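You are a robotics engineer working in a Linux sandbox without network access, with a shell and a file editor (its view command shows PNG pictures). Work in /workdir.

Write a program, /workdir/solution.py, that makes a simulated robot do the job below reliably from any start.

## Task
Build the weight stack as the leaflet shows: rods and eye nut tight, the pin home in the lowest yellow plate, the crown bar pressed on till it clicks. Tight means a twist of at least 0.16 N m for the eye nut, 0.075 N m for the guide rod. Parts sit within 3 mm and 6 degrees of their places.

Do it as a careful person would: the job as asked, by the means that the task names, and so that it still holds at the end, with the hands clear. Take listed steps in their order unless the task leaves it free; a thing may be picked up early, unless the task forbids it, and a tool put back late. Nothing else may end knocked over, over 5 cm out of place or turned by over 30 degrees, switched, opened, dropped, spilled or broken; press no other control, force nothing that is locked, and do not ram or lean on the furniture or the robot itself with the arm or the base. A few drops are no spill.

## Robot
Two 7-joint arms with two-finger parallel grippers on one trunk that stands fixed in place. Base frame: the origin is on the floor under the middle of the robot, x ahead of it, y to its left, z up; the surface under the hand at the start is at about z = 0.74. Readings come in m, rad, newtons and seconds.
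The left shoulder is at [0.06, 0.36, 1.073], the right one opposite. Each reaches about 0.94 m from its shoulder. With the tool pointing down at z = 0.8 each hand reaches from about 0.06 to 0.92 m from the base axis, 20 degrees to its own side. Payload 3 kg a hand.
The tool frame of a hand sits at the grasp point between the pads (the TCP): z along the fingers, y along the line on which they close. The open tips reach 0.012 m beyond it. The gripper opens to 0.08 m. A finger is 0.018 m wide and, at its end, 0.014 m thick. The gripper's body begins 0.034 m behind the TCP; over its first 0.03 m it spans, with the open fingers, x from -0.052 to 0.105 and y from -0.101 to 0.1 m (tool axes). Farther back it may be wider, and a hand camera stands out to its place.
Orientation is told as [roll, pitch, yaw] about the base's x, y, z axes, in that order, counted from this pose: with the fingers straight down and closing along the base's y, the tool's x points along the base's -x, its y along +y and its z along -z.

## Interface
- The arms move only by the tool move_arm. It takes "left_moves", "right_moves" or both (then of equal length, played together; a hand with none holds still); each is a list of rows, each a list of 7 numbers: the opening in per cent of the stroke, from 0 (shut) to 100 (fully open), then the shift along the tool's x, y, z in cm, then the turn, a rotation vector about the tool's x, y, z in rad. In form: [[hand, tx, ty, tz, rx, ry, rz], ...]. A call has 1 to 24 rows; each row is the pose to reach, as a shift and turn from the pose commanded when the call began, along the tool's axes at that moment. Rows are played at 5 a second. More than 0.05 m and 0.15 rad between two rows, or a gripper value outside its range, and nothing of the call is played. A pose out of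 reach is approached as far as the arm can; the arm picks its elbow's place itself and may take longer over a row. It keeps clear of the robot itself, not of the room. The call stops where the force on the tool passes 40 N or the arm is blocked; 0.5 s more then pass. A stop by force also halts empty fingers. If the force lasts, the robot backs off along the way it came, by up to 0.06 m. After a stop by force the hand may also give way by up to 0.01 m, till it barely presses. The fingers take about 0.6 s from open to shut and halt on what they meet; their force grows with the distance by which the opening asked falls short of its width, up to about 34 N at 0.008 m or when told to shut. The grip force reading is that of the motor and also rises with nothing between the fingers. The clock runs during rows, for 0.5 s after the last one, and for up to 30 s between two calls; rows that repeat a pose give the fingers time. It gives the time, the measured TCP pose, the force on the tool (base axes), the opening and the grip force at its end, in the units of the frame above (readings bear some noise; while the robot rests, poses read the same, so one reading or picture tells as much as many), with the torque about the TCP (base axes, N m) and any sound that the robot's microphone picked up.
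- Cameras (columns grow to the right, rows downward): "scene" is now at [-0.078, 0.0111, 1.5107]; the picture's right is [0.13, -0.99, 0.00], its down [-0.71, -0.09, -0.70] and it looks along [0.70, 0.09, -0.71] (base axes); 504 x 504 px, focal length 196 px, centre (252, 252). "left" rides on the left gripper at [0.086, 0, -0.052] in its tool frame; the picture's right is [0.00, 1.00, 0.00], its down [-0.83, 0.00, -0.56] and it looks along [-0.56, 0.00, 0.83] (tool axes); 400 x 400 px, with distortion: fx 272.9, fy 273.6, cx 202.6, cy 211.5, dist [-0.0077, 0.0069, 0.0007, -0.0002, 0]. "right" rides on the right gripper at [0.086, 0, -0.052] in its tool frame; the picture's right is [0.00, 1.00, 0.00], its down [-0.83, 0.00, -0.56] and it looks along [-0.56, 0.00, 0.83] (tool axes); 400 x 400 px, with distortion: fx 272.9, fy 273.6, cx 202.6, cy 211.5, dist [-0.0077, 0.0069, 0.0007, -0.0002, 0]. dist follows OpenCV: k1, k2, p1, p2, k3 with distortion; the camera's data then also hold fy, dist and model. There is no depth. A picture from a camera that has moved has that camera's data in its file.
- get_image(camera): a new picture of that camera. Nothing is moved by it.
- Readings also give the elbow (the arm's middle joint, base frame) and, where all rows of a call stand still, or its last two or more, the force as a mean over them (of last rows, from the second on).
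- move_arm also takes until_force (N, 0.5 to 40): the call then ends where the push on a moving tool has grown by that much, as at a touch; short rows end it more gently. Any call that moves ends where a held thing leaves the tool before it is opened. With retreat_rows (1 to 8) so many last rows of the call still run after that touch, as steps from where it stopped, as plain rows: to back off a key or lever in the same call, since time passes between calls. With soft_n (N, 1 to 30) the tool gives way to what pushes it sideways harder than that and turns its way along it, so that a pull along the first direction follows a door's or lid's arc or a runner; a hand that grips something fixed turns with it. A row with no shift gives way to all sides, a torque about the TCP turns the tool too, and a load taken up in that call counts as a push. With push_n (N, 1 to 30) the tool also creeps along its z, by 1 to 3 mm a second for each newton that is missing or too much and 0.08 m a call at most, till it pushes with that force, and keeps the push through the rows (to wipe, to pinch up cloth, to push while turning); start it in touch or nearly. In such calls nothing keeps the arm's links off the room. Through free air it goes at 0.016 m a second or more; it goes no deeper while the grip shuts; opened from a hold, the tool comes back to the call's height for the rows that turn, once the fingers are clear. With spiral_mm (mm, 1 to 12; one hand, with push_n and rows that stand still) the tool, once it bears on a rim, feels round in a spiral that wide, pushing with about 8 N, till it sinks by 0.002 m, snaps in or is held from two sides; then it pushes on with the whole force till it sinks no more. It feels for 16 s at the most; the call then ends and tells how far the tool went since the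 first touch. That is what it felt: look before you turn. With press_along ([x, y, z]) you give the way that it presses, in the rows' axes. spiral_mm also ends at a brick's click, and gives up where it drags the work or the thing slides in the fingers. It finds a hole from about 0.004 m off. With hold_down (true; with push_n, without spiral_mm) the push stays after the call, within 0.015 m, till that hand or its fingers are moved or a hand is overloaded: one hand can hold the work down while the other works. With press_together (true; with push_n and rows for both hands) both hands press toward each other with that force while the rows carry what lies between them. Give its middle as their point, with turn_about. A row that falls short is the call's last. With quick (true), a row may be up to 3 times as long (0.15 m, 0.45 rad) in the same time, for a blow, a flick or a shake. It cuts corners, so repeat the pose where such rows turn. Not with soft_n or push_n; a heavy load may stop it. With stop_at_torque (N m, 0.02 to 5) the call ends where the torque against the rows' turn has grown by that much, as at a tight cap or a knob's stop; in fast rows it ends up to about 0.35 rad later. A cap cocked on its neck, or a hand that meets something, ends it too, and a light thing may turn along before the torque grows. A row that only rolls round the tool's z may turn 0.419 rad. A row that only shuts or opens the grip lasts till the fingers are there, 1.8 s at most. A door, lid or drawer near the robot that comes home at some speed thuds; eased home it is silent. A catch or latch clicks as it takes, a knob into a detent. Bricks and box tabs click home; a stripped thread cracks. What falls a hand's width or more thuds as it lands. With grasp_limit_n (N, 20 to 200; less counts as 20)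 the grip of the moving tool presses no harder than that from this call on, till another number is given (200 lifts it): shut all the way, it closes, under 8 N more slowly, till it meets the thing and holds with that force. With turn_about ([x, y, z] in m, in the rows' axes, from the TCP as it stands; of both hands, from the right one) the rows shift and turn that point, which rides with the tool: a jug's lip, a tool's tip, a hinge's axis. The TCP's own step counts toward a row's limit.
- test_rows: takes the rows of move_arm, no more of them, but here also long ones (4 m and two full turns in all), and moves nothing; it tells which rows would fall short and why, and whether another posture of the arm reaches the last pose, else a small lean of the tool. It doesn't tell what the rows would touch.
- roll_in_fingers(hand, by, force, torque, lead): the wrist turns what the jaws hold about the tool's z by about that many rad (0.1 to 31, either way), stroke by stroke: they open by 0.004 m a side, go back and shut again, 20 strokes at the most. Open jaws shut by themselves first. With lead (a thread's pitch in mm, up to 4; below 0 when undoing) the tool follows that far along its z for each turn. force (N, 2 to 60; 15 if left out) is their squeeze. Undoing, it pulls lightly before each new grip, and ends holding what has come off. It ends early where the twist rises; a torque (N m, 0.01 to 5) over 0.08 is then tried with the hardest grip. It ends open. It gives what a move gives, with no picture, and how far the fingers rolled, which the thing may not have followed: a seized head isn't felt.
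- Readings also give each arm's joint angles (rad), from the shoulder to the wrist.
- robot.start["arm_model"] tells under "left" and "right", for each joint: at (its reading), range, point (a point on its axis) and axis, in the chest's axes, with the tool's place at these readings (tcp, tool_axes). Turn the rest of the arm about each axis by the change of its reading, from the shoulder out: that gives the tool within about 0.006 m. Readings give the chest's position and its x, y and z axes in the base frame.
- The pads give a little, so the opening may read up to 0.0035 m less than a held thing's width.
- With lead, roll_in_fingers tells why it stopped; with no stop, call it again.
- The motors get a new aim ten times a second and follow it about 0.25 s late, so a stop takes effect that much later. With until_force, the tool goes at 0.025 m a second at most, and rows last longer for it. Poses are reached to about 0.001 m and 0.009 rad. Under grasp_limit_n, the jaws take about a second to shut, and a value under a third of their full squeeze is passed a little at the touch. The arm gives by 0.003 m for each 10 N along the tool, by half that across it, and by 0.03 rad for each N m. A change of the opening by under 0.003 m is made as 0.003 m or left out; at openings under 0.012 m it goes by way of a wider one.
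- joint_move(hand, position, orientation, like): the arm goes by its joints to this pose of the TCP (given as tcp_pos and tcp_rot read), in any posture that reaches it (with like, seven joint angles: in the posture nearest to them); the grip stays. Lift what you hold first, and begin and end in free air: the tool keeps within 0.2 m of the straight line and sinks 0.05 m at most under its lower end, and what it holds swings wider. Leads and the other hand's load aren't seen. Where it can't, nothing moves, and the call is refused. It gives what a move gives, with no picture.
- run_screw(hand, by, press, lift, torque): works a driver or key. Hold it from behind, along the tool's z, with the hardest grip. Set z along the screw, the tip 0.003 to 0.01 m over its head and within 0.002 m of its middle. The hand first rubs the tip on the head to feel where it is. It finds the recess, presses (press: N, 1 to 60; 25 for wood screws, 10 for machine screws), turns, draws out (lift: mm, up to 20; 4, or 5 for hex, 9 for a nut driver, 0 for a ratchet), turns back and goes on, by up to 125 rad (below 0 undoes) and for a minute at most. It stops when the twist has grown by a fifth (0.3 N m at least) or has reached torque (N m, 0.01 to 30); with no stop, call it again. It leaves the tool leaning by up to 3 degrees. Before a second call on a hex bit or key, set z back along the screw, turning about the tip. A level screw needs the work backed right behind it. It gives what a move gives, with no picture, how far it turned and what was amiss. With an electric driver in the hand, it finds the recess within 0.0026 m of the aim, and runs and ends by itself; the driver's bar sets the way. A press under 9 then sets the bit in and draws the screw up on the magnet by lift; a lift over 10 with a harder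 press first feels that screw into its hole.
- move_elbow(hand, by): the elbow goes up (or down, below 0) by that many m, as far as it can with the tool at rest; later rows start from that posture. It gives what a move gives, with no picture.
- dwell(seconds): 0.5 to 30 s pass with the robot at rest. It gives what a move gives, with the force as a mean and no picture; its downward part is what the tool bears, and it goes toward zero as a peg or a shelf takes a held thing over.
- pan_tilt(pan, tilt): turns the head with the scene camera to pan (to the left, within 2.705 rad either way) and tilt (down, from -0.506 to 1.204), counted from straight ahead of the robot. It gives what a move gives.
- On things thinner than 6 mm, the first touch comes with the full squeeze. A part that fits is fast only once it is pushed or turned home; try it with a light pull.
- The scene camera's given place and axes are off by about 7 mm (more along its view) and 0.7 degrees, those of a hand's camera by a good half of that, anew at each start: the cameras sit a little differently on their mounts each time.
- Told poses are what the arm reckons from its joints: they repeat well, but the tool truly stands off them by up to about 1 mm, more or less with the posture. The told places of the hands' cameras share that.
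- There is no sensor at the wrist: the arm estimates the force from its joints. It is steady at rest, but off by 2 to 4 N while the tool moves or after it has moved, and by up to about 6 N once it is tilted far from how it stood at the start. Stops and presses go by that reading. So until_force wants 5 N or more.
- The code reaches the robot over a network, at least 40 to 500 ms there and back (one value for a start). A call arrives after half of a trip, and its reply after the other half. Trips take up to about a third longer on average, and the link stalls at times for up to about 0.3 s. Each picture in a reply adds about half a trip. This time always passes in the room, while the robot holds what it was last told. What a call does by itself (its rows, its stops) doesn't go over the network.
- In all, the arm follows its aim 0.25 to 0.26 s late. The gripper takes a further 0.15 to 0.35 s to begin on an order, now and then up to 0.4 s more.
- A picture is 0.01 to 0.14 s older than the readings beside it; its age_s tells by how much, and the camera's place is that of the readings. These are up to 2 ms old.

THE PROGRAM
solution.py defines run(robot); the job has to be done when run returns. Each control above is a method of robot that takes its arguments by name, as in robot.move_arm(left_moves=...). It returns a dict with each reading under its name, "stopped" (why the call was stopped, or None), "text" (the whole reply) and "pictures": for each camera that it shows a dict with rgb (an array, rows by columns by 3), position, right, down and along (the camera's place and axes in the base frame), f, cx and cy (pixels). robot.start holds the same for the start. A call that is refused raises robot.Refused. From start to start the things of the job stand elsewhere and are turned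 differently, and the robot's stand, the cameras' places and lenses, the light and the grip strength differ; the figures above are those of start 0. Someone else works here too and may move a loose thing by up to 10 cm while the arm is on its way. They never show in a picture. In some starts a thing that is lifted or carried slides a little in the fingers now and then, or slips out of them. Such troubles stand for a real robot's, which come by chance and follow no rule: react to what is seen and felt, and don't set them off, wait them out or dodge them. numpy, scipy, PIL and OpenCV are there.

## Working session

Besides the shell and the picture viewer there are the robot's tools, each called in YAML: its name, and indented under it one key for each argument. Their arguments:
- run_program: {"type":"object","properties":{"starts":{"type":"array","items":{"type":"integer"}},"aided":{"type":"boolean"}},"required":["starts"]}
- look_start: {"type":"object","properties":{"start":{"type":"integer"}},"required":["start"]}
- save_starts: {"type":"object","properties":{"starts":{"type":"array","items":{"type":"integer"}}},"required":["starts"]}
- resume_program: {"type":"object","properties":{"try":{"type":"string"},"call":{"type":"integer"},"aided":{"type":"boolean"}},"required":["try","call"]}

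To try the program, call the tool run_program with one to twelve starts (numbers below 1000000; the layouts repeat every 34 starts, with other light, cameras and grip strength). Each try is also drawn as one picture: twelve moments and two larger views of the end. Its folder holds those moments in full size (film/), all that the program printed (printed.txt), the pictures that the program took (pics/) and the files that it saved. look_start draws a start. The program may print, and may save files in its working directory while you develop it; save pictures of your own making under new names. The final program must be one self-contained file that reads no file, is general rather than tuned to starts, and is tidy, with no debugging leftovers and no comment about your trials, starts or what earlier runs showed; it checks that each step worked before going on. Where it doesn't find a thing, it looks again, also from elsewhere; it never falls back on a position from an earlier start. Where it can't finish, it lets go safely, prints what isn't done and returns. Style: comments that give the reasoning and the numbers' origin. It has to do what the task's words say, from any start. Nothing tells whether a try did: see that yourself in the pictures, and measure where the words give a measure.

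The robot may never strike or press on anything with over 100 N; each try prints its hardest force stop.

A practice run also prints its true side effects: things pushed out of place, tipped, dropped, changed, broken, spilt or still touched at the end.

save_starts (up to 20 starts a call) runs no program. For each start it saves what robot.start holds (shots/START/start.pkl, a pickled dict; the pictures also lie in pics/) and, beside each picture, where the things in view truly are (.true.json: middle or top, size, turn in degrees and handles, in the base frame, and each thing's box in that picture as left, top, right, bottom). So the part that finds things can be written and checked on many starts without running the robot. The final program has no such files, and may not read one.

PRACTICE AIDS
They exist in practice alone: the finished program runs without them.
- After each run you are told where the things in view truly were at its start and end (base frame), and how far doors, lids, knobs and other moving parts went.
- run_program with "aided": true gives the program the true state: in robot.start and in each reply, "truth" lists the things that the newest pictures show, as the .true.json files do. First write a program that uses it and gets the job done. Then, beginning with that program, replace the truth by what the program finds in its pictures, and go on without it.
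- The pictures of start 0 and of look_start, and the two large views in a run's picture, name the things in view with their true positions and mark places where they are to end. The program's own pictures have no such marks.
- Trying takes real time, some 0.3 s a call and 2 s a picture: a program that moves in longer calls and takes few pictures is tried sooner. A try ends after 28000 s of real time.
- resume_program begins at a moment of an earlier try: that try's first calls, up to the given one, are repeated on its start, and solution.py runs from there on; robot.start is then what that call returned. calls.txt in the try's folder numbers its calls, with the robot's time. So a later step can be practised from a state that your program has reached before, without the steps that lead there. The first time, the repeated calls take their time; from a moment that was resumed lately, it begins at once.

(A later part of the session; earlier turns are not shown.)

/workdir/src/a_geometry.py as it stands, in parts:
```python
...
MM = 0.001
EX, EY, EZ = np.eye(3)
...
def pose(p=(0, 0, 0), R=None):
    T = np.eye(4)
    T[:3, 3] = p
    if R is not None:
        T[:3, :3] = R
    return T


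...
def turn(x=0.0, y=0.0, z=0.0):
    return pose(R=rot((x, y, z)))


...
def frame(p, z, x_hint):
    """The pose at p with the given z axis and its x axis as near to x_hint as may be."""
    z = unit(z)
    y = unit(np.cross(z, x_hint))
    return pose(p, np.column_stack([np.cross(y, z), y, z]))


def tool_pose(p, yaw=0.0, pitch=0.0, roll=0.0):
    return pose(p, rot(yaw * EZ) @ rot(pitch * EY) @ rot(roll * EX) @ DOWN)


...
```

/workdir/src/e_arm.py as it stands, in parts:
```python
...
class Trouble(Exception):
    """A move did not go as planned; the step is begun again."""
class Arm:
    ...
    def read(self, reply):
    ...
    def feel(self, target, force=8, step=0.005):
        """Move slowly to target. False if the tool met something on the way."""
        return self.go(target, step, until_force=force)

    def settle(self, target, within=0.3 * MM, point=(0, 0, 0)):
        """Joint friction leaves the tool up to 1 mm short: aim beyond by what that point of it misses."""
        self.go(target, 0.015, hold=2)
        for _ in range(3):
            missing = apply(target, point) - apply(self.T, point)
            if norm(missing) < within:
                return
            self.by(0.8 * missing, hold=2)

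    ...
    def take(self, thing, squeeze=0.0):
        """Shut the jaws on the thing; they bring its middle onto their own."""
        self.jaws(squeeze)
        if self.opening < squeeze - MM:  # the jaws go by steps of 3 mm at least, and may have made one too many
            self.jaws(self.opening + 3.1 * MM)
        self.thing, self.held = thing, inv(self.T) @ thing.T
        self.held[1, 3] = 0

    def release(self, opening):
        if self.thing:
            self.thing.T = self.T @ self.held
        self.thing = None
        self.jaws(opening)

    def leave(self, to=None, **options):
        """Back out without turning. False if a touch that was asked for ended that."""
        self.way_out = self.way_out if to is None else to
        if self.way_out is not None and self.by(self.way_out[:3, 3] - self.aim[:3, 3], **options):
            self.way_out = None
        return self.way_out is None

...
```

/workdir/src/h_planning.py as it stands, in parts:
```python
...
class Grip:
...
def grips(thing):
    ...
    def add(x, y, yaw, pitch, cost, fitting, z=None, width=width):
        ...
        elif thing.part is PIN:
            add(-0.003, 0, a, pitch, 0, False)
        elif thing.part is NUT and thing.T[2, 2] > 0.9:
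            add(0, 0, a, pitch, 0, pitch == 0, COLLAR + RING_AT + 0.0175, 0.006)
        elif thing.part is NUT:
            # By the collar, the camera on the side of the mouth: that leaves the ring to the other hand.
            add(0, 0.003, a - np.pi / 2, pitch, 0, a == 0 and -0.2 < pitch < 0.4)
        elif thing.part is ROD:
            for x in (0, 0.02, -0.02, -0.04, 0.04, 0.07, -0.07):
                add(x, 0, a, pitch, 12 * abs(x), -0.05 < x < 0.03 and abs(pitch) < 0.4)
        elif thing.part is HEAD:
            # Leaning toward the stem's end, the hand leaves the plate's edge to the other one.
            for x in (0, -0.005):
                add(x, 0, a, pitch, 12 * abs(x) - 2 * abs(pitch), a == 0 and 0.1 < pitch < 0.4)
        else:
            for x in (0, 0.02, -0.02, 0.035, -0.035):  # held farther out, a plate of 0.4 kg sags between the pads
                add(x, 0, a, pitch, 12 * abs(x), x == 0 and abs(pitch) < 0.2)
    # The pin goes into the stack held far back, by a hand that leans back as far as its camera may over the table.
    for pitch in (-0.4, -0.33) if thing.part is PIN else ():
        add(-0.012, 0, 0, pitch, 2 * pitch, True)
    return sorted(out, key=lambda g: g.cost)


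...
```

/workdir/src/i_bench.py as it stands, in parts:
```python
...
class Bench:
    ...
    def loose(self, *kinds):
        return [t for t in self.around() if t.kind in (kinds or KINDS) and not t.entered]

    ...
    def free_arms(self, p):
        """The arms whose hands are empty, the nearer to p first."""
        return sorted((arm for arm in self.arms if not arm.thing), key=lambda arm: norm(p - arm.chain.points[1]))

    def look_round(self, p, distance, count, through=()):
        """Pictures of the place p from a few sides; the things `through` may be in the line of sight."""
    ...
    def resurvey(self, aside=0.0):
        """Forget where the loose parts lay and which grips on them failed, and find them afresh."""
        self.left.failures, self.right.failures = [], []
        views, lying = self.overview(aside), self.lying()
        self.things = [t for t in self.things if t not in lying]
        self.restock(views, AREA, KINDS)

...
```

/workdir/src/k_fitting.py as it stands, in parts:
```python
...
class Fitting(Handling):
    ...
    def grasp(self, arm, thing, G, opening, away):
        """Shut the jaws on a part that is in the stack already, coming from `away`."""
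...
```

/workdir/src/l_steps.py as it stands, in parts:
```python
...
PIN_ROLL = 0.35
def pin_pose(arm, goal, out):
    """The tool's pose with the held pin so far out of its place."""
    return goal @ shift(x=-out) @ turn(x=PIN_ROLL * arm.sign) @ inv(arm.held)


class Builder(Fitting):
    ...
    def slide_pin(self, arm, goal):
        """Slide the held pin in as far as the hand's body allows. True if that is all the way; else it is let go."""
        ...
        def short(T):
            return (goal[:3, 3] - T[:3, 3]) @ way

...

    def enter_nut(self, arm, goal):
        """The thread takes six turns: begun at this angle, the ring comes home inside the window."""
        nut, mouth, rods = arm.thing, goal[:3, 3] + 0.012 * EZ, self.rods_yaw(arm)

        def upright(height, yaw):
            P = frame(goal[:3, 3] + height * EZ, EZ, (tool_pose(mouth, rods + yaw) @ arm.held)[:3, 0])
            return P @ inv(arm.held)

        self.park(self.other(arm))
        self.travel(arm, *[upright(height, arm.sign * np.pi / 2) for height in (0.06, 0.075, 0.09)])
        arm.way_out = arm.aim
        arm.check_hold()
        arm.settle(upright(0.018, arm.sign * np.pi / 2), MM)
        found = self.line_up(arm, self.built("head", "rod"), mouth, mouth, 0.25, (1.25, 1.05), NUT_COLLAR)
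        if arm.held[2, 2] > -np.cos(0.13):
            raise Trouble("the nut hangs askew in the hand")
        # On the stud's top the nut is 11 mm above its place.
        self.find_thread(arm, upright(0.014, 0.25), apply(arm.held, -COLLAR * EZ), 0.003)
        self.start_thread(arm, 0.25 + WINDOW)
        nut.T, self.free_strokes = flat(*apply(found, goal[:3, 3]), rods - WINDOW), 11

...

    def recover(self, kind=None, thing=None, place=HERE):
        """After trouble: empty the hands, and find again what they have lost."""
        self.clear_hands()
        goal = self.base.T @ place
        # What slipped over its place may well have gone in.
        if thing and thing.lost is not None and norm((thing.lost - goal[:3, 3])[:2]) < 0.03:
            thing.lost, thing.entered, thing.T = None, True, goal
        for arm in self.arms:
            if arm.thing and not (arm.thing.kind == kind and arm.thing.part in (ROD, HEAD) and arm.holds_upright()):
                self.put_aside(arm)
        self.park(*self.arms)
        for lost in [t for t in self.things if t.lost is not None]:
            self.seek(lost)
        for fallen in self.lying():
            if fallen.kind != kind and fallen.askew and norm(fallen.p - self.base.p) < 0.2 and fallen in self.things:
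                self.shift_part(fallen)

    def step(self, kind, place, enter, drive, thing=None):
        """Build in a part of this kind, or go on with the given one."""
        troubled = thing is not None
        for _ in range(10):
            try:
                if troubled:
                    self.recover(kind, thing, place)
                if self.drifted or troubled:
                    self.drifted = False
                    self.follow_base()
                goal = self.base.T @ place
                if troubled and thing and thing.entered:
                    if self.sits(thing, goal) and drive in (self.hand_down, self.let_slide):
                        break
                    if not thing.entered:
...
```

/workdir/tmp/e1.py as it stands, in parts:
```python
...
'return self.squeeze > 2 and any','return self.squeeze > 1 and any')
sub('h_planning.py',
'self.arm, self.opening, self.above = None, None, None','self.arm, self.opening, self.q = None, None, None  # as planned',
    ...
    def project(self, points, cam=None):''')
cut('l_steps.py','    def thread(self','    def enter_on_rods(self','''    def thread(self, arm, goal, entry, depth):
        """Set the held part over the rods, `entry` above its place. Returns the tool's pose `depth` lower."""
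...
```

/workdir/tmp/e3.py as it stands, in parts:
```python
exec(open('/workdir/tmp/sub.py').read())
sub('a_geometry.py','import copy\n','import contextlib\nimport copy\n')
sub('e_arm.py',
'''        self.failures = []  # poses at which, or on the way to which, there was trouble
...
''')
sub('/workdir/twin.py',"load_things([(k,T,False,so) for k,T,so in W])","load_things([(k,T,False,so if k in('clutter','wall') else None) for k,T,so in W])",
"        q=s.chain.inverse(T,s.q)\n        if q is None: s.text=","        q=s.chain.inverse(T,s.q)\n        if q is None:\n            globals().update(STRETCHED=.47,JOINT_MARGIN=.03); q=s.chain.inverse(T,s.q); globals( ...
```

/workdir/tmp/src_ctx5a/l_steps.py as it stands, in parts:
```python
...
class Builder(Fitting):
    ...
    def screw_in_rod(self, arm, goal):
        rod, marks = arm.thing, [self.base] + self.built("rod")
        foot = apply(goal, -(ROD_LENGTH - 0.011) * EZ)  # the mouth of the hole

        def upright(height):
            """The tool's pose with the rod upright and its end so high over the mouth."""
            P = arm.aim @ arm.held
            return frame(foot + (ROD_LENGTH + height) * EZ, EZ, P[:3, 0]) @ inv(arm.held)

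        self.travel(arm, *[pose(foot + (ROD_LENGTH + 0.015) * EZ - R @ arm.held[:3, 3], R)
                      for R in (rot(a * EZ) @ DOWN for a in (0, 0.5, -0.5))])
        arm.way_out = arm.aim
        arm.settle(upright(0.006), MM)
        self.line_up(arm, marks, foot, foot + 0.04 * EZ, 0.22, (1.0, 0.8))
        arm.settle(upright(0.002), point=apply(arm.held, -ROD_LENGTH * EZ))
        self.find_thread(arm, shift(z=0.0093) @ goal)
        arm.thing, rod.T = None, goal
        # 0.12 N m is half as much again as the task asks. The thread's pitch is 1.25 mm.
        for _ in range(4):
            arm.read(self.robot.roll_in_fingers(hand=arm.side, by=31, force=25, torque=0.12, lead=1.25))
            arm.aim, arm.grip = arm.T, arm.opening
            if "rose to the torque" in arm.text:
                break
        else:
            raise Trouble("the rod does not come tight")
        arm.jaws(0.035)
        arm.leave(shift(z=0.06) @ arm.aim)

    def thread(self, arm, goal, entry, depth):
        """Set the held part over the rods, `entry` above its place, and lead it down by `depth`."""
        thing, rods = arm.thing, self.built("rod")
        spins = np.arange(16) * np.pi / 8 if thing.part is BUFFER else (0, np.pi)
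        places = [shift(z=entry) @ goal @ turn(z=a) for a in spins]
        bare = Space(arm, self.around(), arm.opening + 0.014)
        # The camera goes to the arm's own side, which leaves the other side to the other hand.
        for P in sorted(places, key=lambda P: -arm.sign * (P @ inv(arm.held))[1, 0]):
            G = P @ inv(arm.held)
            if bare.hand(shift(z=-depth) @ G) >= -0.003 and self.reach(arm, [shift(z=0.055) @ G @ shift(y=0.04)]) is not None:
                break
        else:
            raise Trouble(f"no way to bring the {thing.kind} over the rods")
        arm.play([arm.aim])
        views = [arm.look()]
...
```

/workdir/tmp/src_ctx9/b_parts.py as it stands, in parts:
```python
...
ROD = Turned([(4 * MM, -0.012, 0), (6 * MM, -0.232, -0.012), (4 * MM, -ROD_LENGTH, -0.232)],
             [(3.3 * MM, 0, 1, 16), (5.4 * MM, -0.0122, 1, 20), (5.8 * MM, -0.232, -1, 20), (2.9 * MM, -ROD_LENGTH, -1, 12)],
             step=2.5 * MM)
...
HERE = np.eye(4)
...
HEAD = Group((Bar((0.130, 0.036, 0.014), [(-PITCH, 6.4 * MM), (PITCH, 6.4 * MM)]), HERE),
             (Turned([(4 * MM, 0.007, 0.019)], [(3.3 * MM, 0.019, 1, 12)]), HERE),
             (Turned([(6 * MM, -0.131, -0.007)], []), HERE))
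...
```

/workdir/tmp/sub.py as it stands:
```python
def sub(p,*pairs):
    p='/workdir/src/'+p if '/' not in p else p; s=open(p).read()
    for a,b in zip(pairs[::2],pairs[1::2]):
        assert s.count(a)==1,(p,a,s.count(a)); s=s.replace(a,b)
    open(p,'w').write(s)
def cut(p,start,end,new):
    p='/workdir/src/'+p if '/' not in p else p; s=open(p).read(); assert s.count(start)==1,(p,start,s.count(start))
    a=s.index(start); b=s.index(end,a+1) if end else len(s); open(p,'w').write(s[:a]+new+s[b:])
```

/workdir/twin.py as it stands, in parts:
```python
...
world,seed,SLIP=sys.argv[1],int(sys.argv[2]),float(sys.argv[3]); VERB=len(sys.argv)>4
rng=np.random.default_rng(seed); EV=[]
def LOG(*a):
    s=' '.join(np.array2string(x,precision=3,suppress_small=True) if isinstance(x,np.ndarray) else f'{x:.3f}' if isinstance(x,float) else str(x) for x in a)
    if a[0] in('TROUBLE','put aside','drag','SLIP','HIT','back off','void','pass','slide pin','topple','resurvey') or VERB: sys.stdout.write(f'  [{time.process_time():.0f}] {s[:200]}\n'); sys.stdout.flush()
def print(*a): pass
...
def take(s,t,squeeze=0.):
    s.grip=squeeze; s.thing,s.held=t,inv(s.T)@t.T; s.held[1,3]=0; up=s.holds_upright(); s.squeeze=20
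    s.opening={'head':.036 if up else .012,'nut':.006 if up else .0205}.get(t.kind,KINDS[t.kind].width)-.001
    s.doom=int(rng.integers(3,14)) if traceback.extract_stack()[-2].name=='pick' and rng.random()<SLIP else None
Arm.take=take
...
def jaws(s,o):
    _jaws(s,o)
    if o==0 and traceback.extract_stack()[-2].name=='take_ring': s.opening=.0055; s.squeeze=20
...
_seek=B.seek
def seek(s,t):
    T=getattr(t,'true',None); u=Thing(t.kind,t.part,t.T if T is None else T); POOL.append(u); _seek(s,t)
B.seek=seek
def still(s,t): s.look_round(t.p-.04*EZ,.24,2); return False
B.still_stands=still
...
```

```bash
cd /workdir; python3 - <<'E'
exec(open('tmp/sub.py').read())
sub('h_planning.py',"""            # Leaning toward the stem's end, the hand leaves the plate's edge to the other one.
            for x in (0, -0.005):
                add(x, 0, a, pitch, 12 * abs(x) - 2 * abs(pitch), a == 0 and 0.1 < pitch < 0.4)
""","""            # With its body leaning toward the stem's end, the hand leaves the plate's edge to the other one.
            for x in (0, -0.01, -0.03):
                fitting = x > -0.02 and (pitch > 0.5 if a else pitch < -0.1 - 12 * x)
                add(x, 0, a, pitch, 12 * abs(x) - 1.5 * min(abs(pitch), 0.33), fitting)
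""",
"for x in (0, 0.02, -0.02, -0.04, 0.04, 0.07, -0.07):","for x in (0, 0.02, -0.02, -0.04, 0.04, 0.07, -0.07, 0.095, -0.095):")
sub('e_arm.py',"""        if self.opening < squeeze - MM:  # the jaws go by steps of 3 mm at least, and may have made one too many
            self.jaws(self.opening + 3.1 * MM)
""","""        for _ in range(3):
            if self.opening < squeeze - MM:  # the jaws go by steps of 3 mm at least, and have made one too many
                self.jaws(squeeze + 0.01)
                self.jaws(squeeze)
""")
cut('l_steps.py',"""        for _ in range(3):
            if not arm.thing:
                axis = pin.T[:3, 0]""","""    def enter_nut(""","""        for _ in range(4):
            if not arm.thing:
                axis = pin.T[:3, 0]
                pin.T = frame(pin.p, EZ - axis[2] * axis, axis) @ turn(x=PIN_ROLL * arm.sign)
                G = pin.T @ tool_pose((-0.015, 0, 0.005), 0, -0.55 + max(0, axis[2] - 0.07))
                self.grasp(arm, pin, G, 0.034, 0.02 * EZ - 0.05 * way)
                arm.settle(pin_pose(arm, goal, short(pin.T)))
            if not self.slide_pin(arm, goal):
                continue
            for force in (8, 14, 20):
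                arm.feel(pose(way * (short(arm.aim @ arm.held) + 0.012)) @ arm.aim, force, 0.002)
                LOG("pin push", ((arm.T @ arm.held)[:3, 3] - goal[:3, 3]) * 1000, arm.force)
                if force > 8 and short(arm.T @ arm.held) < 0.002:
                    break
            arm.release(0.034)
            # If the hand got farther than it should, the knob sat too far back in it, and what
            # stopped the push may have been the hand itself. Then the knob is taken once more.
            sure, pin.T = short(pin.T) > -0.003, goal
            if sure:
                arm.leave()
                return
        raise Trouble("the hand cannot follow the pin home")

""")
sub('l_steps.py','''    def recover(self, kind=None, thing=None, place=HERE):
        """After trouble: empty the hands, and find again what they have lost."""''','''    def recover(self, kind=None, thing=None, place=HERE, thorough=False):
        """After trouble: empty the hands, and find again what they have lost or, if it goes on, everything."""''',
"""            self.seek(lost)
        for fallen""","""            self.seek(lost)
        if thorough and self.free_arms(goal[:3, 3]) == self.free_arms(goal[:3, 3])[:2] and not any(arm.thing for arm in self.arms):
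            for standing in [t for t in self.loose() if t.standing]:
                self.seek(standing)
            self.resurvey()
        for fallen""",
"""thorough and self.free_arms(goal[:3, 3]) == self.free_arms(goal[:3, 3])[:2] and not""","thorough and not",
"""        for _ in range(10):
            try:
                if troubled:
                    self.recover(kind, thing, place)""","""        for attempt in range(12):
            try:
                if troubled:
                    self.recover(kind, thing, place, attempt % 4 == 3)""")
sub('/workdir/twin.py',"rng.random()<SLIP else None","rng.random()<(BIG if t.part in(ROD,HEAD) and t.standing else SLIP) else None","rng=np.random","import os; BIG=float(os.environ.get('BIG',SLIP))\nrng=np.random",
"def still(s,t): s.look_round(t.p-.04*EZ,.24,2); return False","def still(s,t): s.look_round(t.p-.04*EZ,.24,2); return getattr(t,'true',None) is None",
"    T=getattr(t,'true',None); u=","    if t.standing and getattr(t,'true',None) is None: return _seek(s,t)\n    T=getattr(t,'true',None); u=")
E
grep -n "class Kind" -A40 src/*.py | cut -c1-170 | head -70; (BIG=.8 ./tw.sh 2 .08 38_21 38_30 37_20 38_6 38_0 38_2 38_4 38_7 38_8 38_10 38_13 38_22 38_31 37_11 37_14 37_15 37_16 37_18 37_19 37_23 37_25 37_26 37_27 37_28 39_1 39_3 39_5 39_9 39_12 39_17 39_24 39_29 39_32 39_33 > /dev/null 2>&1 &)
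```

```text
src/g_finding.py:173:class Kind:
src/g_finding.py-174-    """A kind of part: its model, colour class, height when lying, and how it is gripped.
src/g_finding.py-175-
src/g_finding.py-176-    `tilts` are rotation vectors for the ways in which it may lie after a fall.
src/g_finding.py-177-    """
src/g_finding.py-178-
src/g_finding.py-179-    def __init__(self, name, part, colour, count, height, width, tilts, squeeze=0.0):
src/g_finding.py-180-        self.name, self.part, self.colour, self.count = name, part, colour, count
src/g_finding.py-181-        self.height, self.width, self.tilts, self.squeeze = height, width, tilts, squeeze
src/g_finding.py-182-        self.unknown = ON_TABLE * (1, 1, 1, 1, 1, part is not BUFFER)
src/g_finding.py-183-        self.unknown_askew = np.array([0.006] * 3 + [0.1 * (part is not PIN), 0.1, 0.1 * (part not in (BUFFER, ROD))])
src/g_finding.py-184-
src/g_finding.py-185-
src/g_finding.py-186-BAR_TILTS = [(0, 0, 0), (0, 0.13, 0), (0, 0.3, 0), (0.45, 0, 0), (np.pi / 2, 0, 0)]
src/g_finding.py-187-KINDS = {k.name: k for k in (
src/g_finding.py-188-    Kind("red", PLATE, RED, 4, 0.006, 0.036, BAR_TILTS),
src/g_finding.py-189-    Kind("yellow", PLATE, YELLOW, 3, 0.006, 0.036, BAR_TILTS),
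src/g_finding.py-190-    Kind("green", PLATE, GREEN, 3, 0.006, 0.036, BAR_TILTS),
src/g_finding.py-191-    Kind("crown", CROWN, PALE, 1, 0.006, 0.032, BAR_TILTS),
src/g_finding.py-192-    # A buffer is rubber: jaws set 3.5 mm under its width hold it with 5 N and leave its hole round.
src/g_finding.py-193-    Kind("buffer", BUFFER, DARK, 4, 0.007, 0.030, [(0, 0, 0), (0.5, 0, 0), (np.pi / 2, 0, 0)], 0.0265),
src/g_finding.py-194-    Kind("pin", PIN, BLUE, 1, 0.0105, 0.021, [(0, a, 0) for a in (0, 0.2, -0.3, -np.pi / 2)]),
src/g_finding.py-195-    Kind("nut", NUT, OTHER, 1, 0.0115, 0.020, [rotvec(T) for T in NUT_RESTS]),
src/g_finding.py-196-    Kind("rod", ROD, GREY, 2, 0.006, 0.012, [(0, np.pi / 2 - a, 0) for a in (0, 0.07, 0.14)]),
src/g_finding.py-197-    Kind("head", HEAD, GREY, 1, 0.018, 0.012, [(1.475, 0, 0), rotvec(TRIPOD)]))}
src/g_finding.py-198-
src/g_finding.py-199-
src/g_finding.py-200-def guesses(chart, kind, free):
src/g_finding.py-201-    """For each blob of the kind's colour and size on the free cells, the poses that it may have."""
src/g_finding.py-202-    layer, z = chart.share[..., kind.colour] * free, TABLE + kind.height
src/g_finding.py-203-    if isinstance(kind.part, Bar):
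src/g_finding.py-204-        layer = layer + 0.3 * ~chart.seen * cv2.dilate(layer, np.ones((21, 21)))
src/g_finding.py-205-        return [[flat(*T[:2, 3], z, yaw_of(T))] for T in chart.bars(layer, kind.part.size, kind.count + 2, 0.2)]
src/g_finding.py-206-    if kind.part is BUFFER:
src/g_finding.py-207-        return [[flat(*p[:2], z)] for p in chart.spots(layer, 0.014, kind.count + 3, 0.25)]
src/g_finding.py-208-    return [[flat(*p[:2], z, a) for a in np.arange(16) * np.pi / 8] for p in chart.spots(layer, 0.011, 3, 0.15)]
src/g_finding.py-209-
src/g_finding.py-210-
src/g_finding.py-211-def strangeness(view, kind, known):
src/g_finding.py-212-    """How far each pixel shows something of this kind's colour that the known things do not account for."""
src/g_finding.py-213-    tinted = kind.colour in (RED, YELLOW, GREEN, BLUE)
```

```bash
cd /workdir; cat > final.py <<'E'
"""src/*.py without the LOG statements -> solution.py (or the given file)"""
import ast,glob,sys,re
src='\n\n'.join(open(f).read().strip('\n')+'\n' for f in sorted(glob.glob('/workdir/src/*.py')))
drop=set()
for n in ast.walk(ast.parse(src)):
    if isinstance(n,ast.Expr) and isinstance(n.value,ast.Call) and getattr(n.value.func,'id','')=='LOG': drop|=set(range(n.lineno,n.end_lineno+1))
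out='\n'.join(l for i,l in enumerate(src.split('\n'),1) if i not in drop)
tree=ast.parse(out); assert 'LOG' not in out
for f in ast.walk(tree):
    if isinstance(f,ast.FunctionDef):
        names=[n for n in ast.walk(f) if isinstance(n,ast.Name)]
        un={n.id for n in names if isinstance(n.ctx,ast.Store)}|{a.arg for a in f.args.args}
        un-={n.id for n in names if isinstance(n.ctx,ast.Load)}|{'_','self'}
        if un: print('unused in',f.name,un)
words=re.findall(r'\w+',out)
for n in ast.walk(tree):
    ids=[n.name] if isinstance(n,(ast.FunctionDef,ast.ClassDef)) else [n.attr] if isinstance(n,ast.Attribute) and isinstance(n.ctx,ast.Store) else [n.id] if isinstance(n,ast.Name) and n.id.isupper() else [a.asname or a.name for a in n.names] if isinstance(n,(ast.Import,ast.ImportFrom)) else []
    for i in ids:
        if words.count(i)<2 and i not in('run',): print('once only:',i)
print('lines',out.count('\n'),'longest',max(map(len,out.split('\n'))),'over 120:',sum(len(l)>120 for l in out.split('\n')))
open(sys.argv[1] if len(sys.argv)>1 else '/workdir/solution.py','w').write(out)
E
python3 final.py tmp/final_try.py; cat src/a_geometry.py; sed -n 1,58p src/b_parts.py
```

```text
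unused in find_clutter {'inside'}
unused in start_thread {'z'}
once only: on_level
lines 2954 longest 143 over 120: 29
import contextlib
import copy
import functools
import heapq
import itertools

import cv2
import numpy as np
from scipy.spatial.transform import Rotation

# ----------------------------------------------------------------------------------------------
# Poses are 4 x 4 matrices. Lengths are metres, angles radians.
# ----------------------------------------------------------------------------------------------
MM = 0.001
EX, EY, EZ = np.eye(3)
DOWN = np.diag([-1.0, 1.0, -1.0])  # the tool's axes at roll = pitch = yaw = 0


def pose(p=(0, 0, 0), R=None):
    T = np.eye(4)
    T[:3, 3] = p
    if R is not None:
        T[:3, :3] = R
    return T


def rot(vector):
    return cv2.Rodrigues(np.array(vector, float))[0]


def rotvec(R):
    return Rotation.from_matrix(R[:3, :3]).as_rotvec()


def shift(x=0.0, y=0.0, z=0.0):
    return pose((x, y, z))


def turn(x=0.0, y=0.0, z=0.0):
    return pose(R=rot((x, y, z)))


def inv(T):
    return pose(-T[:3, :3].T @ T[:3, 3], T[:3, :3].T)


def apply(T, points):
    return np.asarray(points, float) @ T[:3, :3].T + T[:3, 3]


def unit(v):
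    v = np.asarray(v, float)
    return v / np.maximum(np.linalg.norm(v, axis=-1, keepdims=True), 1e-12)


def norm(v):
    return float(np.linalg.norm(v))


def wrap(angle, period=2 * np.pi):
    return (angle + period / 2) % period - period / 2


def flat(x, y, z, yaw=0.0):
    return pose((x, y, z), rot(yaw * EZ))


def yaw_of(T):
    return float(np.arctan2(T[1, 0], T[0, 0]))


def frame(p, z, x_hint):
    """The pose at p with the given z axis and its x axis as near to x_hint as may be."""
    z = unit(z)
    y = unit(np.cross(z, x_hint))
    return pose(p, np.column_stack([np.cross(y, z), y, z]))


def tool_pose(p, yaw=0.0, pitch=0.0, roll=0.0):
    return pose(p, rot(yaw * EZ) @ rot(pitch * EY) @ rot(roll * EX) @ DOWN)


def nudge(T, d):
    """T moved by d[:3] and turned by d[3:], both in its own axes."""
    return T @ pose(d[:3], rot(d[3:]))
# ----------------------------------------------------------------------------------------------
# The parts. Sizes were measured by fitting these models to pictures from several sides.
# ----------------------------------------------------------------------------------------------
class Solid:
    """A convex box or cylinder (about its z) in a part's frame: hides edges, and is an obstacle."""

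    def __init__(self, T, half, round_=False):
        self.T, self.half, self.round = T, np.array(half, float), round_

    def moved(self, T):
        return Solid(T @ self.T, self.half, self.round)

    def distance(self, points):
        q = np.abs(apply(inv(self.T), points))
        if self.round:
            d = np.stack([np.hypot(q[..., 0], q[..., 1]) - self.half[0], q[..., 2] - self.half[2]], -1)
        else:
            d = q - self.half
        return np.linalg.norm(np.maximum(d, 0), axis=-1) + np.minimum(d.max(-1), 0)

    def hides(self, eye, points, grow):
        """Whether the sight lines from eye to the points pass through the solid grown by `grow`."""
        back = inv(self.T)
        o = apply(back, eye)
        d = apply(back, points) - o
        d[np.abs(d) < 1e-9] = 1e-9
        half = self.half + grow
        a, b = (-half - o) / d, (half - o) / d
        near, far = np.minimum(a, b).max(-1), np.maximum(a, b).min(-1)
        if self.round:
            A, B = (d[:, :2] ** 2).sum(-1), d[:, :2] @ o[:2]
            disc = B * B - A * (o[:2] @ o[:2] - half[0] ** 2)
            root = np.sqrt(np.maximum(disc, 0))
            near = np.maximum(near, (-B - root) / A)
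            far = np.where(disc > 0, np.minimum(far, (-B + root) / A), -1)
        return (far > np.maximum(near, 0)) & (near < 1)


def box(size, centre=(0, 0, 0)):
    return Solid(pose(centre), np.array(size) / 2)


def cylinder(radius, z0, z1, x=0.0, y=0.0):
    return Solid(shift(x, y, (z0 + z1) / 2), (radius, radius, abs(z1 - z0) / 2), True)


# An edge list is an array of rows: point (3), tangent (3), weight.
def line(a, b, n, weight=1.0):
    a, b = np.array(a, float), np.array(b, float)
    t = (np.arange(n)[:, None] + 0.5) / n
    return np.hstack([a + (b - a) * t, np.tile(unit(b - a), (n, 1)), np.full((n, 1), weight)])


def circle(centre, radius, n, u=EX, v=EY, weight=1.0):
    a = (np.arange(n)[:, None] + 0.5) * 2 * np.pi / n
    return np.hstack([centre + radius * (np.cos(a) * u + np.sin(a) * v),
                      np.cos(a) * v - np.sin(a) * u, np.full((n, 1), weight)])
```

```bash
cd /workdir; cat src/c_vision.py; sed -n 60,172p src/g_finding.py
```

```text
# ----------------------------------------------------------------------------------------------
# Pictures, and fitting the drawn edges of a part to them
# ----------------------------------------------------------------------------------------------
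MOUNT = pose((0.0864, 0, -0.0521), rot((-0.4676, -0.4676, 1.5196)))  # a hand's camera in its tool frame


class View:
    """A hand camera's picture and pose; `fix` corrects the told pose for the mount's error."""

    def __init__(self, picture, opening, bias, fix):
        self.rgb = np.ascontiguousarray(picture["rgb"])
        self.img = cv2.GaussianBlur(self.rgb.astype(np.float32), (0, 0), 0.6)
        axes = np.column_stack([picture["right"], picture["down"], picture["along"]])
        self.told = pose(picture["position"] + bias, Rotation.from_matrix(axes).as_matrix())
        self.cam, self.tool = self.told @ fix, self.told @ inv(MOUNT)
        self.opening = opening
        self.wood, self.classes = None, None
        self.f = np.array([picture["f"], picture.get("fy", picture["f"])], float)
        self.c = np.array([picture["cx"], picture["cy"]], float)
        self.dist = np.array(picture.get("dist", np.zeros(5)), float)
        self.size = np.array(self.rgb.shape[1::-1])

    @property
    def eye(self):
        return self.cam[:3, 3]

    def moved(self, tool):
        """The same camera imagined with its hand at another pose."""
        twin = copy.copy(self)
        twin.cam, twin.tool = tool @ inv(self.tool) @ self.cam, tool
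        return twin

    def project(self, points, cam=None):
        cam = self.cam if cam is None else cam
        q = (np.asarray(points, float) - cam[:3, 3]) @ cam[:3, :3]
        depth = np.maximum(q[..., 2], 1e-3)
        x, y = np.clip(q[..., 0] / depth, -3, 3), np.clip(q[..., 1] / depth, -3, 3)
        k1, k2, p1, p2, k3 = self.dist
        r2 = np.minimum(x * x + y * y, 2.0)
        radial = 1 + r2 * (k1 + r2 * (k2 + r2 * k3))
        u = x * radial + 2 * p1 * x * y + p2 * (r2 + 2 * x * x)
        v = y * radial + p1 * (r2 + 2 * y * y) + 2 * p2 * x * y
        return np.stack([u, v], -1) * self.f + self.c

    def inside(self, uv, margin=2):
        return ((uv >= margin) & (uv <= self.size - 1 - margin)).all(-1)

    def sample(self, uv, img=None):
        """Bilinear samples at any array of pixel places."""
        img = self.img if img is None else img
        points = uv.reshape(-1, 2).astype(np.float32)
        rows = np.pad(points, ((0, -len(points) % 256), (0, 0))).reshape(-1, 256, 2)
        out = cv2.remap(img, rows, None, cv2.INTER_LINEAR, borderMode=cv2.BORDER_REPLICATE)
        return out.reshape(-1, *img.shape[2:])[:len(points)].reshape(uv.shape[:-1] + img.shape[2:])

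    def rays(self, uv):
        q = (np.asarray(uv, float) - self.c) / self.f
        k1, k2 = self.dist[:2]
        r2 = (q * q).sum(-1, keepdims=True)
        q = q / (1 + r2 * (k1 + r2 * k2))
        return unit(np.concatenate([q, np.ones_like(r2)], -1) @ self.cam[:3, :3].T)

    def on_level(self, uv, z):
        d = self.rays(uv)
        return self.eye + d * ((z - self.eye[2]) / np.minimum(d[..., 2], -1e-3))[..., None]

    def fingers(self):
        return [s.moved(self.tool) for s in finger_solids(self.opening)]

    def sees(self, points, solids=()):
        seen = self.inside(self.project(points), 4)
        seen &= (points - self.eye) @ self.cam[:3, 2] > 0.02
        for solid in self.fingers() + list(solids):
            seen &= ~solid.hides(self.eye, points, 1.5 * MM)
        return seen


def finger_solids(opening):
    """Each finger as its pad and the slanting shank behind it, in the tool's frame."""
    out = []
    for s in (-1, 1):
        out.append(box((0.018, 0.014, 0.021), (0, s * (opening / 2 + 0.007), 0.0015)))
        out.append(box((0.020, 0.024, 0.028), (0, s * (opening / 2 + 0.0155), -0.022)))
    return out


def visible_edges(part, T, view, solids=()):
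    edges = part.edges(apply(inv(T), view.eye))
    eye = apply(inv(T), view.eye)
    keep = view.sees(apply(T, edges[:, :3]), solids)
    if len(part.solids) > 1:
        for solid in part.solids:
            keep &= ~solid.hides(eye, edges[:, :3], -0.7 * MM) | (np.abs(solid.distance(edges[:, :3])) < 0.8 * MM)
    return edges[keep]


def edge_places(view, T, edges):
    """Where the edges fall in the picture, and their unit normals there."""
    uv = view.project(apply(T, edges[:, :3]))
    along = unit(view.project(apply(T, edges[:, :3] + 1e-4 * edges[:, 3:6])) - uv)
    return uv, np.stack([-along[:, 1], along[:, 0]], -1)


def contrast(a, b):
    """Colour difference, relative to the brightness so that shade and sun count alike."""
    return np.linalg.norm(a - b, axis=-1) / np.sqrt((a + b).mean(-1) / 2 + 20) / 11


def find_edges(view, uv, normal, reach):
    """The offset along each normal to the best edge within reach (pixels), and its strength."""
    steps = np.arange(-np.ceil(reach * 2) - 3, np.ceil(reach * 2) + 4) / 2
    along = np.stack([normal[:, 1], -normal[:, 0]], -1)
    at = uv[:, None] + steps[None, :, None] * normal[:, None]
    profile = sum(view.sample(at + k * along[:, None]) for k in (-0.8, 0, 0.8)) / 3
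    slope = np.linalg.norm(profile[:, 4:] - profile[:, :-4], axis=-1)
    strength = contrast(profile[:, 4:], profile[:, :-4])[:, 1:-1]
    before, here, after = slope[:, :-2], slope[:, 1:-1], slope[:, 2:]
    offsets = steps[3:-3]
    peak = (here >= before) & (here > after)
    score = peak * np.sqrt(strength) * np.exp(-0.5 * (offsets / reach) ** 2)
    i, k = np.arange(len(uv)), score.argmax(1)
    bend = np.minimum(before[i, k] - 2 * here[i, k] + after[i, k], -1e-6)
    fine = np.clip(0.25 * (before[i, k] - after[i, k]) / bend, -0.25, 0.25)
    return offsets[k] + fine, strength[i, k] * peak[i, k]


class Match:
    """The edges of one part, found in one picture near where the pose T puts them."""

    def __init__(self, part, T, view, reach, solids=()):
        self.view = view
        self.edges = visible_edges(part, T, view, solids)
        self.count = len(self.edges)
        uv, self.normal = edge_places(view, T, self.edges) if self.count else (np.zeros((0, 2)),) * 2
        offset, strength = find_edges(view, uv, self.normal, reach) if self.count else (np.zeros(0),) * 2
        self.found = uv + offset[:, None] * self.normal
        self.weight = self.edges[:, 6] * np.clip((strength - 0.03) / 0.12, 0, 1)
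        self.hits = float((self.edges[:, 6] * (np.abs(offset) < 1.0) * (strength > 0.06)).sum())
        self.total = float(self.edges[:, 6].sum())

    def misfit(self, T, cam=None):
        return ((self.view.project(apply(T, self.edges[:, :3]), cam) - self.found) * self.normal).sum(-1)


def solve(misfit, weight, x, sigma, scale, rounds=3):
    """Gauss-Newton on pixel misfits with a Cauchy loss; each unknown has a prior 0 +- sigma."""
    x = np.array(x, float)
    for _ in range(rounds):
        r = misfit(x)
        J = np.column_stack([(misfit(x + 1e-5 * e) - r) / 1e-5 for e in np.eye(len(x))])
        w = weight / (1 + (r / scale) ** 2)
        prior = (0.5 / np.asarray(sigma)) ** 2  # an edge is good to about half a pixel
        H = J.T @ (J * w[:, None]) + np.diag(prior)
        x -= np.linalg.solve(H, J.T @ (w * r) + prior * x)
    return x, 0.25 * np.linalg.inv(H)


class Fit:
    """A fitted pose, the share of the part's edges found there, and the spread of the unknowns."""

    def __init__(self, T, share=0.0, count=0, spread=None):
        self.T, self.share, self.count, self.spread = T, share, count, spread


def fit(part, T0, views, sigma, reaches=(6, 4, 2.5, 1.5, 1.5), solids=()):
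    """Refine the pose T0 along those of its own six axes whose sigma is not 0."""
    sigma = np.array(sigma, float)
    free = np.flatnonzero(sigma)
    x, spread = np.zeros(len(free)), np.full(6, np.inf)

    def place(x):
        d = np.zeros(6)
        d[free] = x
        return nudge(T0, d)

    def misfit(x):
        T = place(x)
        return np.concatenate([m.misfit(T) for m in matches])

    for reach in reaches:
        matches = [Match(part, place(x), v, reach, solids) for v in views]
        weight = np.concatenate([m.weight for m in matches] + [[]])
        if len(weight) < 8:
            return Fit(T0, spread=spread)
        x, cov = solve(misfit, weight, x, sigma[free], reach / 3)
    spread = np.zeros(6)
    spread[free] = np.sqrt(np.diag(cov))
    share = sum(m.hits for m in matches) / sum(m.total for m in matches)
    return Fit(place(x), share, len(weight), spread)


def close_fit(part, T0, views, sigma, doubt, solids=()):
    """The same for a part that may be `doubt` off, however large that is in these pictures."""
    pixels = doubt * max(v.f[0] / norm(v.eye - T0[:3, 3]) for v in views)
    return fit(part, T0, views, sigma, [max(1.5, pixels * k) for k in (1, 0.7, 0.45, 0.3, 0.2, 0)], solids)


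def best_poses(part, T0, poses, view, solids=()):
    """These poses, all near T0, ranked by how well the part's edges then lie on the picture's."""
    edges = visible_edges(part, T0, view, solids)
    if len(edges) < 8:
        return [T0]
    edges = edges[::max(1, len(edges) // 120)]
    _, normal = edge_places(view, T0, edges)
    uv = view.project(edges[:, :3] @ poses[:, :3, :3].transpose(0, 2, 1) + poses[:, None, :3, 3])
    strength = contrast(view.sample(uv + 1.5 * normal), view.sample(uv - 1.5 * normal))
    return poses[np.argsort(-(np.sqrt(np.minimum(strength, 0.6)) * view.inside(uv) * edges[:, 6]).sum(1))]


def search(part, T0, view, axes, solids=()):
    """The same for the poses on a grid round T0, given as {axis: offsets}."""
    grid = np.zeros((int(np.prod([len(a) for a in axes.values()])), 6))
    grid[:, list(axes)] = list(itertools.product(*axes.values()))
    poses = np.tile(HERE, (len(grid), 1, 1))
    poses[:, :3, :3], poses[:, :3, 3] = Rotation.from_rotvec(grid[:, 3:]).as_matrix(), grid[:, :3]
    return best_poses(part, T0, T0 @ poses, view, solids)


def span(half, step):
    n = int(np.ceil(half / step))
    return np.arange(-n, n + 1) * step


def calibrate(views, base):
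    """The error of a hand camera's mount, and the base plate's pose, from views of it all round.

    A wrong mount moves the plate differently in each view, which tells the two apart.
    """
    near = {0: span(0.014, 1.5 * MM), 1: span(0.014, 1.5 * MM)}
    for view in views:
        view.cam = view.told
    alone = [fit(BASE, search(BASE, base, v, near)[0], [v], [0.01] * 3 + [0.02] * 3) for v in views]
    good = [(v, f.T) for v, f in zip(views, alone) if f.share > 0.5]
    if len(good) < 4:
        return None

    def place(x):
        return nudge(base, (*x[6:9], 0, 0, x[9]))

    def disagreement(x):
        gaps = [inv(place(x)) @ nudge(v.told, x[:6]) @ inv(v.told) @ T - HERE for v, T in good]
        return np.concatenate([(gap[:3] * (100, 100, 100, 1000)).ravel() for gap in gaps])

    def misfit(x):
        return np.concatenate([m.misfit(place(x), nudge(m.view.told, x[:6])) for m in matches])

    sigma = [0.01] * 8 + [0.3 * MM, 0.03]  # the table's height is known
    x, _ = solve(disagreement, np.ones(12 * len(good)), np.zeros(10), sigma, 1.0, 8)
    for reach in (4, 3, 2, 1.5, 1.5):
        for view in views:
            view.cam = nudge(view.told, x[:6])
        matches = [Match(BASE, place(x), v, reach) for v in views]
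        x, _ = solve(misfit, np.concatenate([m.weight for m in matches]), x, sigma, reach / 3)
    return nudge(HERE, x[:6]), Fit(place(x), sum(m.hits for m in matches) / sum(m.total for m in matches))
            cv2.fillConvexPoly(mask, cv2.convexHull(view.project(corners).astype(np.int32)), 1)
    return mask > 0


def clear_sight(view, solids):
    """1 where the picture is free of the camera's own fingers and of the given solids."""
    return np.float32(~shadow_of(view, view.fingers() + list(solids)))


class Map:
    """The colour classes on the level z, averaged over the views that see each cell."""

    def __init__(self, views, z, area=AREA, solids=()):
        self.corner = np.array(area[::2])
        xs, ys = np.arange(area[0], area[1], CELL), np.arange(area[2], area[3], CELL)
        self.points = np.stack(np.meshgrid(xs, ys, [z], indexing="ij"), -1)[:, :, 0]
        total = np.zeros((len(xs), len(ys), 8), np.float32)
        weights = np.zeros((len(xs), len(ys)), np.float32)
        for view in views:
            sight = self.points - view.eye
            near = sight @ view.cam[:3, 2] > 0.68 * np.linalg.norm(sight, axis=-1)
            if not near.any():
                continue
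            uv = view.project(self.points[near])
            # Steep views count most: they show the least of a thing's sides and shadow.
            weight = view.inside(uv) * view.sample(uv, clear_sight(view, solids)) * unit(sight[near])[:, 2] ** 4
            total[near] += view.sample(uv, classes(view)) * weight[:, None]
            weights[near] += weight
        self.seen = weights > 0.02
        self.share = total / np.maximum(weights, 0.02)[..., None]

    def covered(self, things, margin):
        """The cells within margin of the things' outlines."""
        mask = np.zeros(self.seen.shape, np.uint8)
        for solid in (s for thing in things for s in thing.solids()):
            corners = self.cell(apply(solid.T, CORNERS * (solid.half + margin)))
            cv2.fillConvexPoly(mask, cv2.convexHull(corners[:, ::-1].astype(np.int32)), 1)
        return mask > 0

    def cell(self, points):
        return np.round((np.asarray(points)[..., :2] - self.corner) / CELL).astype(int)

    def bars(self, layer, size, count, least):
        """Poses where a rectangle of that size is full of the layer and its surround is not."""
        n = int(np.hypot(*size[:2]) / 2 / CELL) + 5
        grid = np.stack(np.meshgrid(*[np.arange(-n, n + 1) * CELL] * 2, indexing="ij"), -1)
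        yaws, scores = np.arange(36) * np.pi / 36, []
        for yaw in yaws:
            out = (np.abs(grid @ rot(yaw * EZ)[:2, :2]) - np.array(size[:2]) / 2).max(-1)
            inner, outer = rise(out, CELL / 2, -CELL / 2), rise(np.abs(out - 0.008), 0.006, 0.003)
            scores.append(cv2.filter2D(layer, -1, inner / inner.sum() - 0.7 * outer / outer.sum()))
        best, found = np.max(scores, axis=0), []
        while len(found) < count and best.max() > least:
            i, j = np.unravel_index(best.argmax(), best.shape)
            found.append(flat(*self.points[i, j], yaws[np.argmax([s[i, j] for s in scores])]))
            taken = np.abs(apply(inv(found[-1]), self.points))[..., :2] < np.array(size[:2]) * (0.75, 0.8)
            best[taken.all(-1)] = 0
        return found

    def spots(self, layer, radius, count, least, surround=0.7):
        """Places where a disc of that radius is full of the layer and its surround is not."""
        n = int(radius / CELL) + 5
        out = np.hypot(*np.meshgrid(*[np.arange(-n, n + 1) * CELL] * 2)) - radius
        inner, outer = rise(out, CELL / 2, -CELL / 2), rise(np.abs(out - 0.009), 0.005, 0.003)
        score, found = cv2.filter2D(layer, -1, inner / inner.sum() - surround * outer / outer.sum()), []
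        while len(found) < count and score.max() > least:
            found.append(self.points[np.unravel_index(score.argmax(), score.shape)])
            score[np.linalg.norm(self.points - found[-1], axis=-1) < 1.8 * radius] = 0
        return found


def best_views(views, p, count=3, solids=()):
    """The nearest views that show the place p."""
    around = p + 0.02 * np.array([[0, 0, 0], EX, -EX, EY, -EY])
    return sorted((v for v in views if v.sees(around, solids).sum() >= 3), key=lambda v: norm(v.eye - p))[:count]


def solids_of(things):
    return [s for thing in things for s in thing.solids()]


def find_base(views):
    """The large grey plate with a yellow stripe along one side; the stripe tells its front."""
    chart = Map(views, TABLE + BASE.size[2])
    yellow = cv2.dilate(chart.share[..., YELLOW], np.ones((7, 7)))
    stripe = line((-0.09, -0.052, 0), (0.09, -0.052, 0), 20)[:, :3]

    def striped(T):
        i, j = np.clip(chart.cell(apply(T, stripe)), 0, np.array(yellow.shape) - 1).T
        return np.median(yellow[i, j])

    poses = [T @ shift(z=-BASE.size[2] / 2) @ turn(z=a)
             for T in chart.bars(chart.share[..., GREY], BASE.size, 4, 0.3) for a in (0, np.pi)]
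    return max((T for T in poses if striped(T) > 0.08), key=striped, default=None)


def find_fixture(views, part, height, size):
    """A tall thing on the table, by the grey face of that size at that height."""
    chart, best = Map(views, TABLE + height), Fit(None)
    for T in chart.bars(chart.share[..., GREY], size, 25, 0.15):
        near = best_views(views, T[:3, 3], 4)
        if near:
            T = search(part, shift(z=-height) @ T, near[0],
                       {0: span(0.009, 0.0015), 1: span(0.012, 0.0015), 5: span(0.09, 0.045)})[0]
            best = max(best, fit(part, T, near, ON_TABLE), key=lambda f: f.share)
        if best.share > 0.6:
            break
    return best.T if best.share > 0.45 else None


ON_TABLE = np.array([0.005, 0.005, 0, 0, 0, 0.1])  # what is unknown of a thing that lies flat
```

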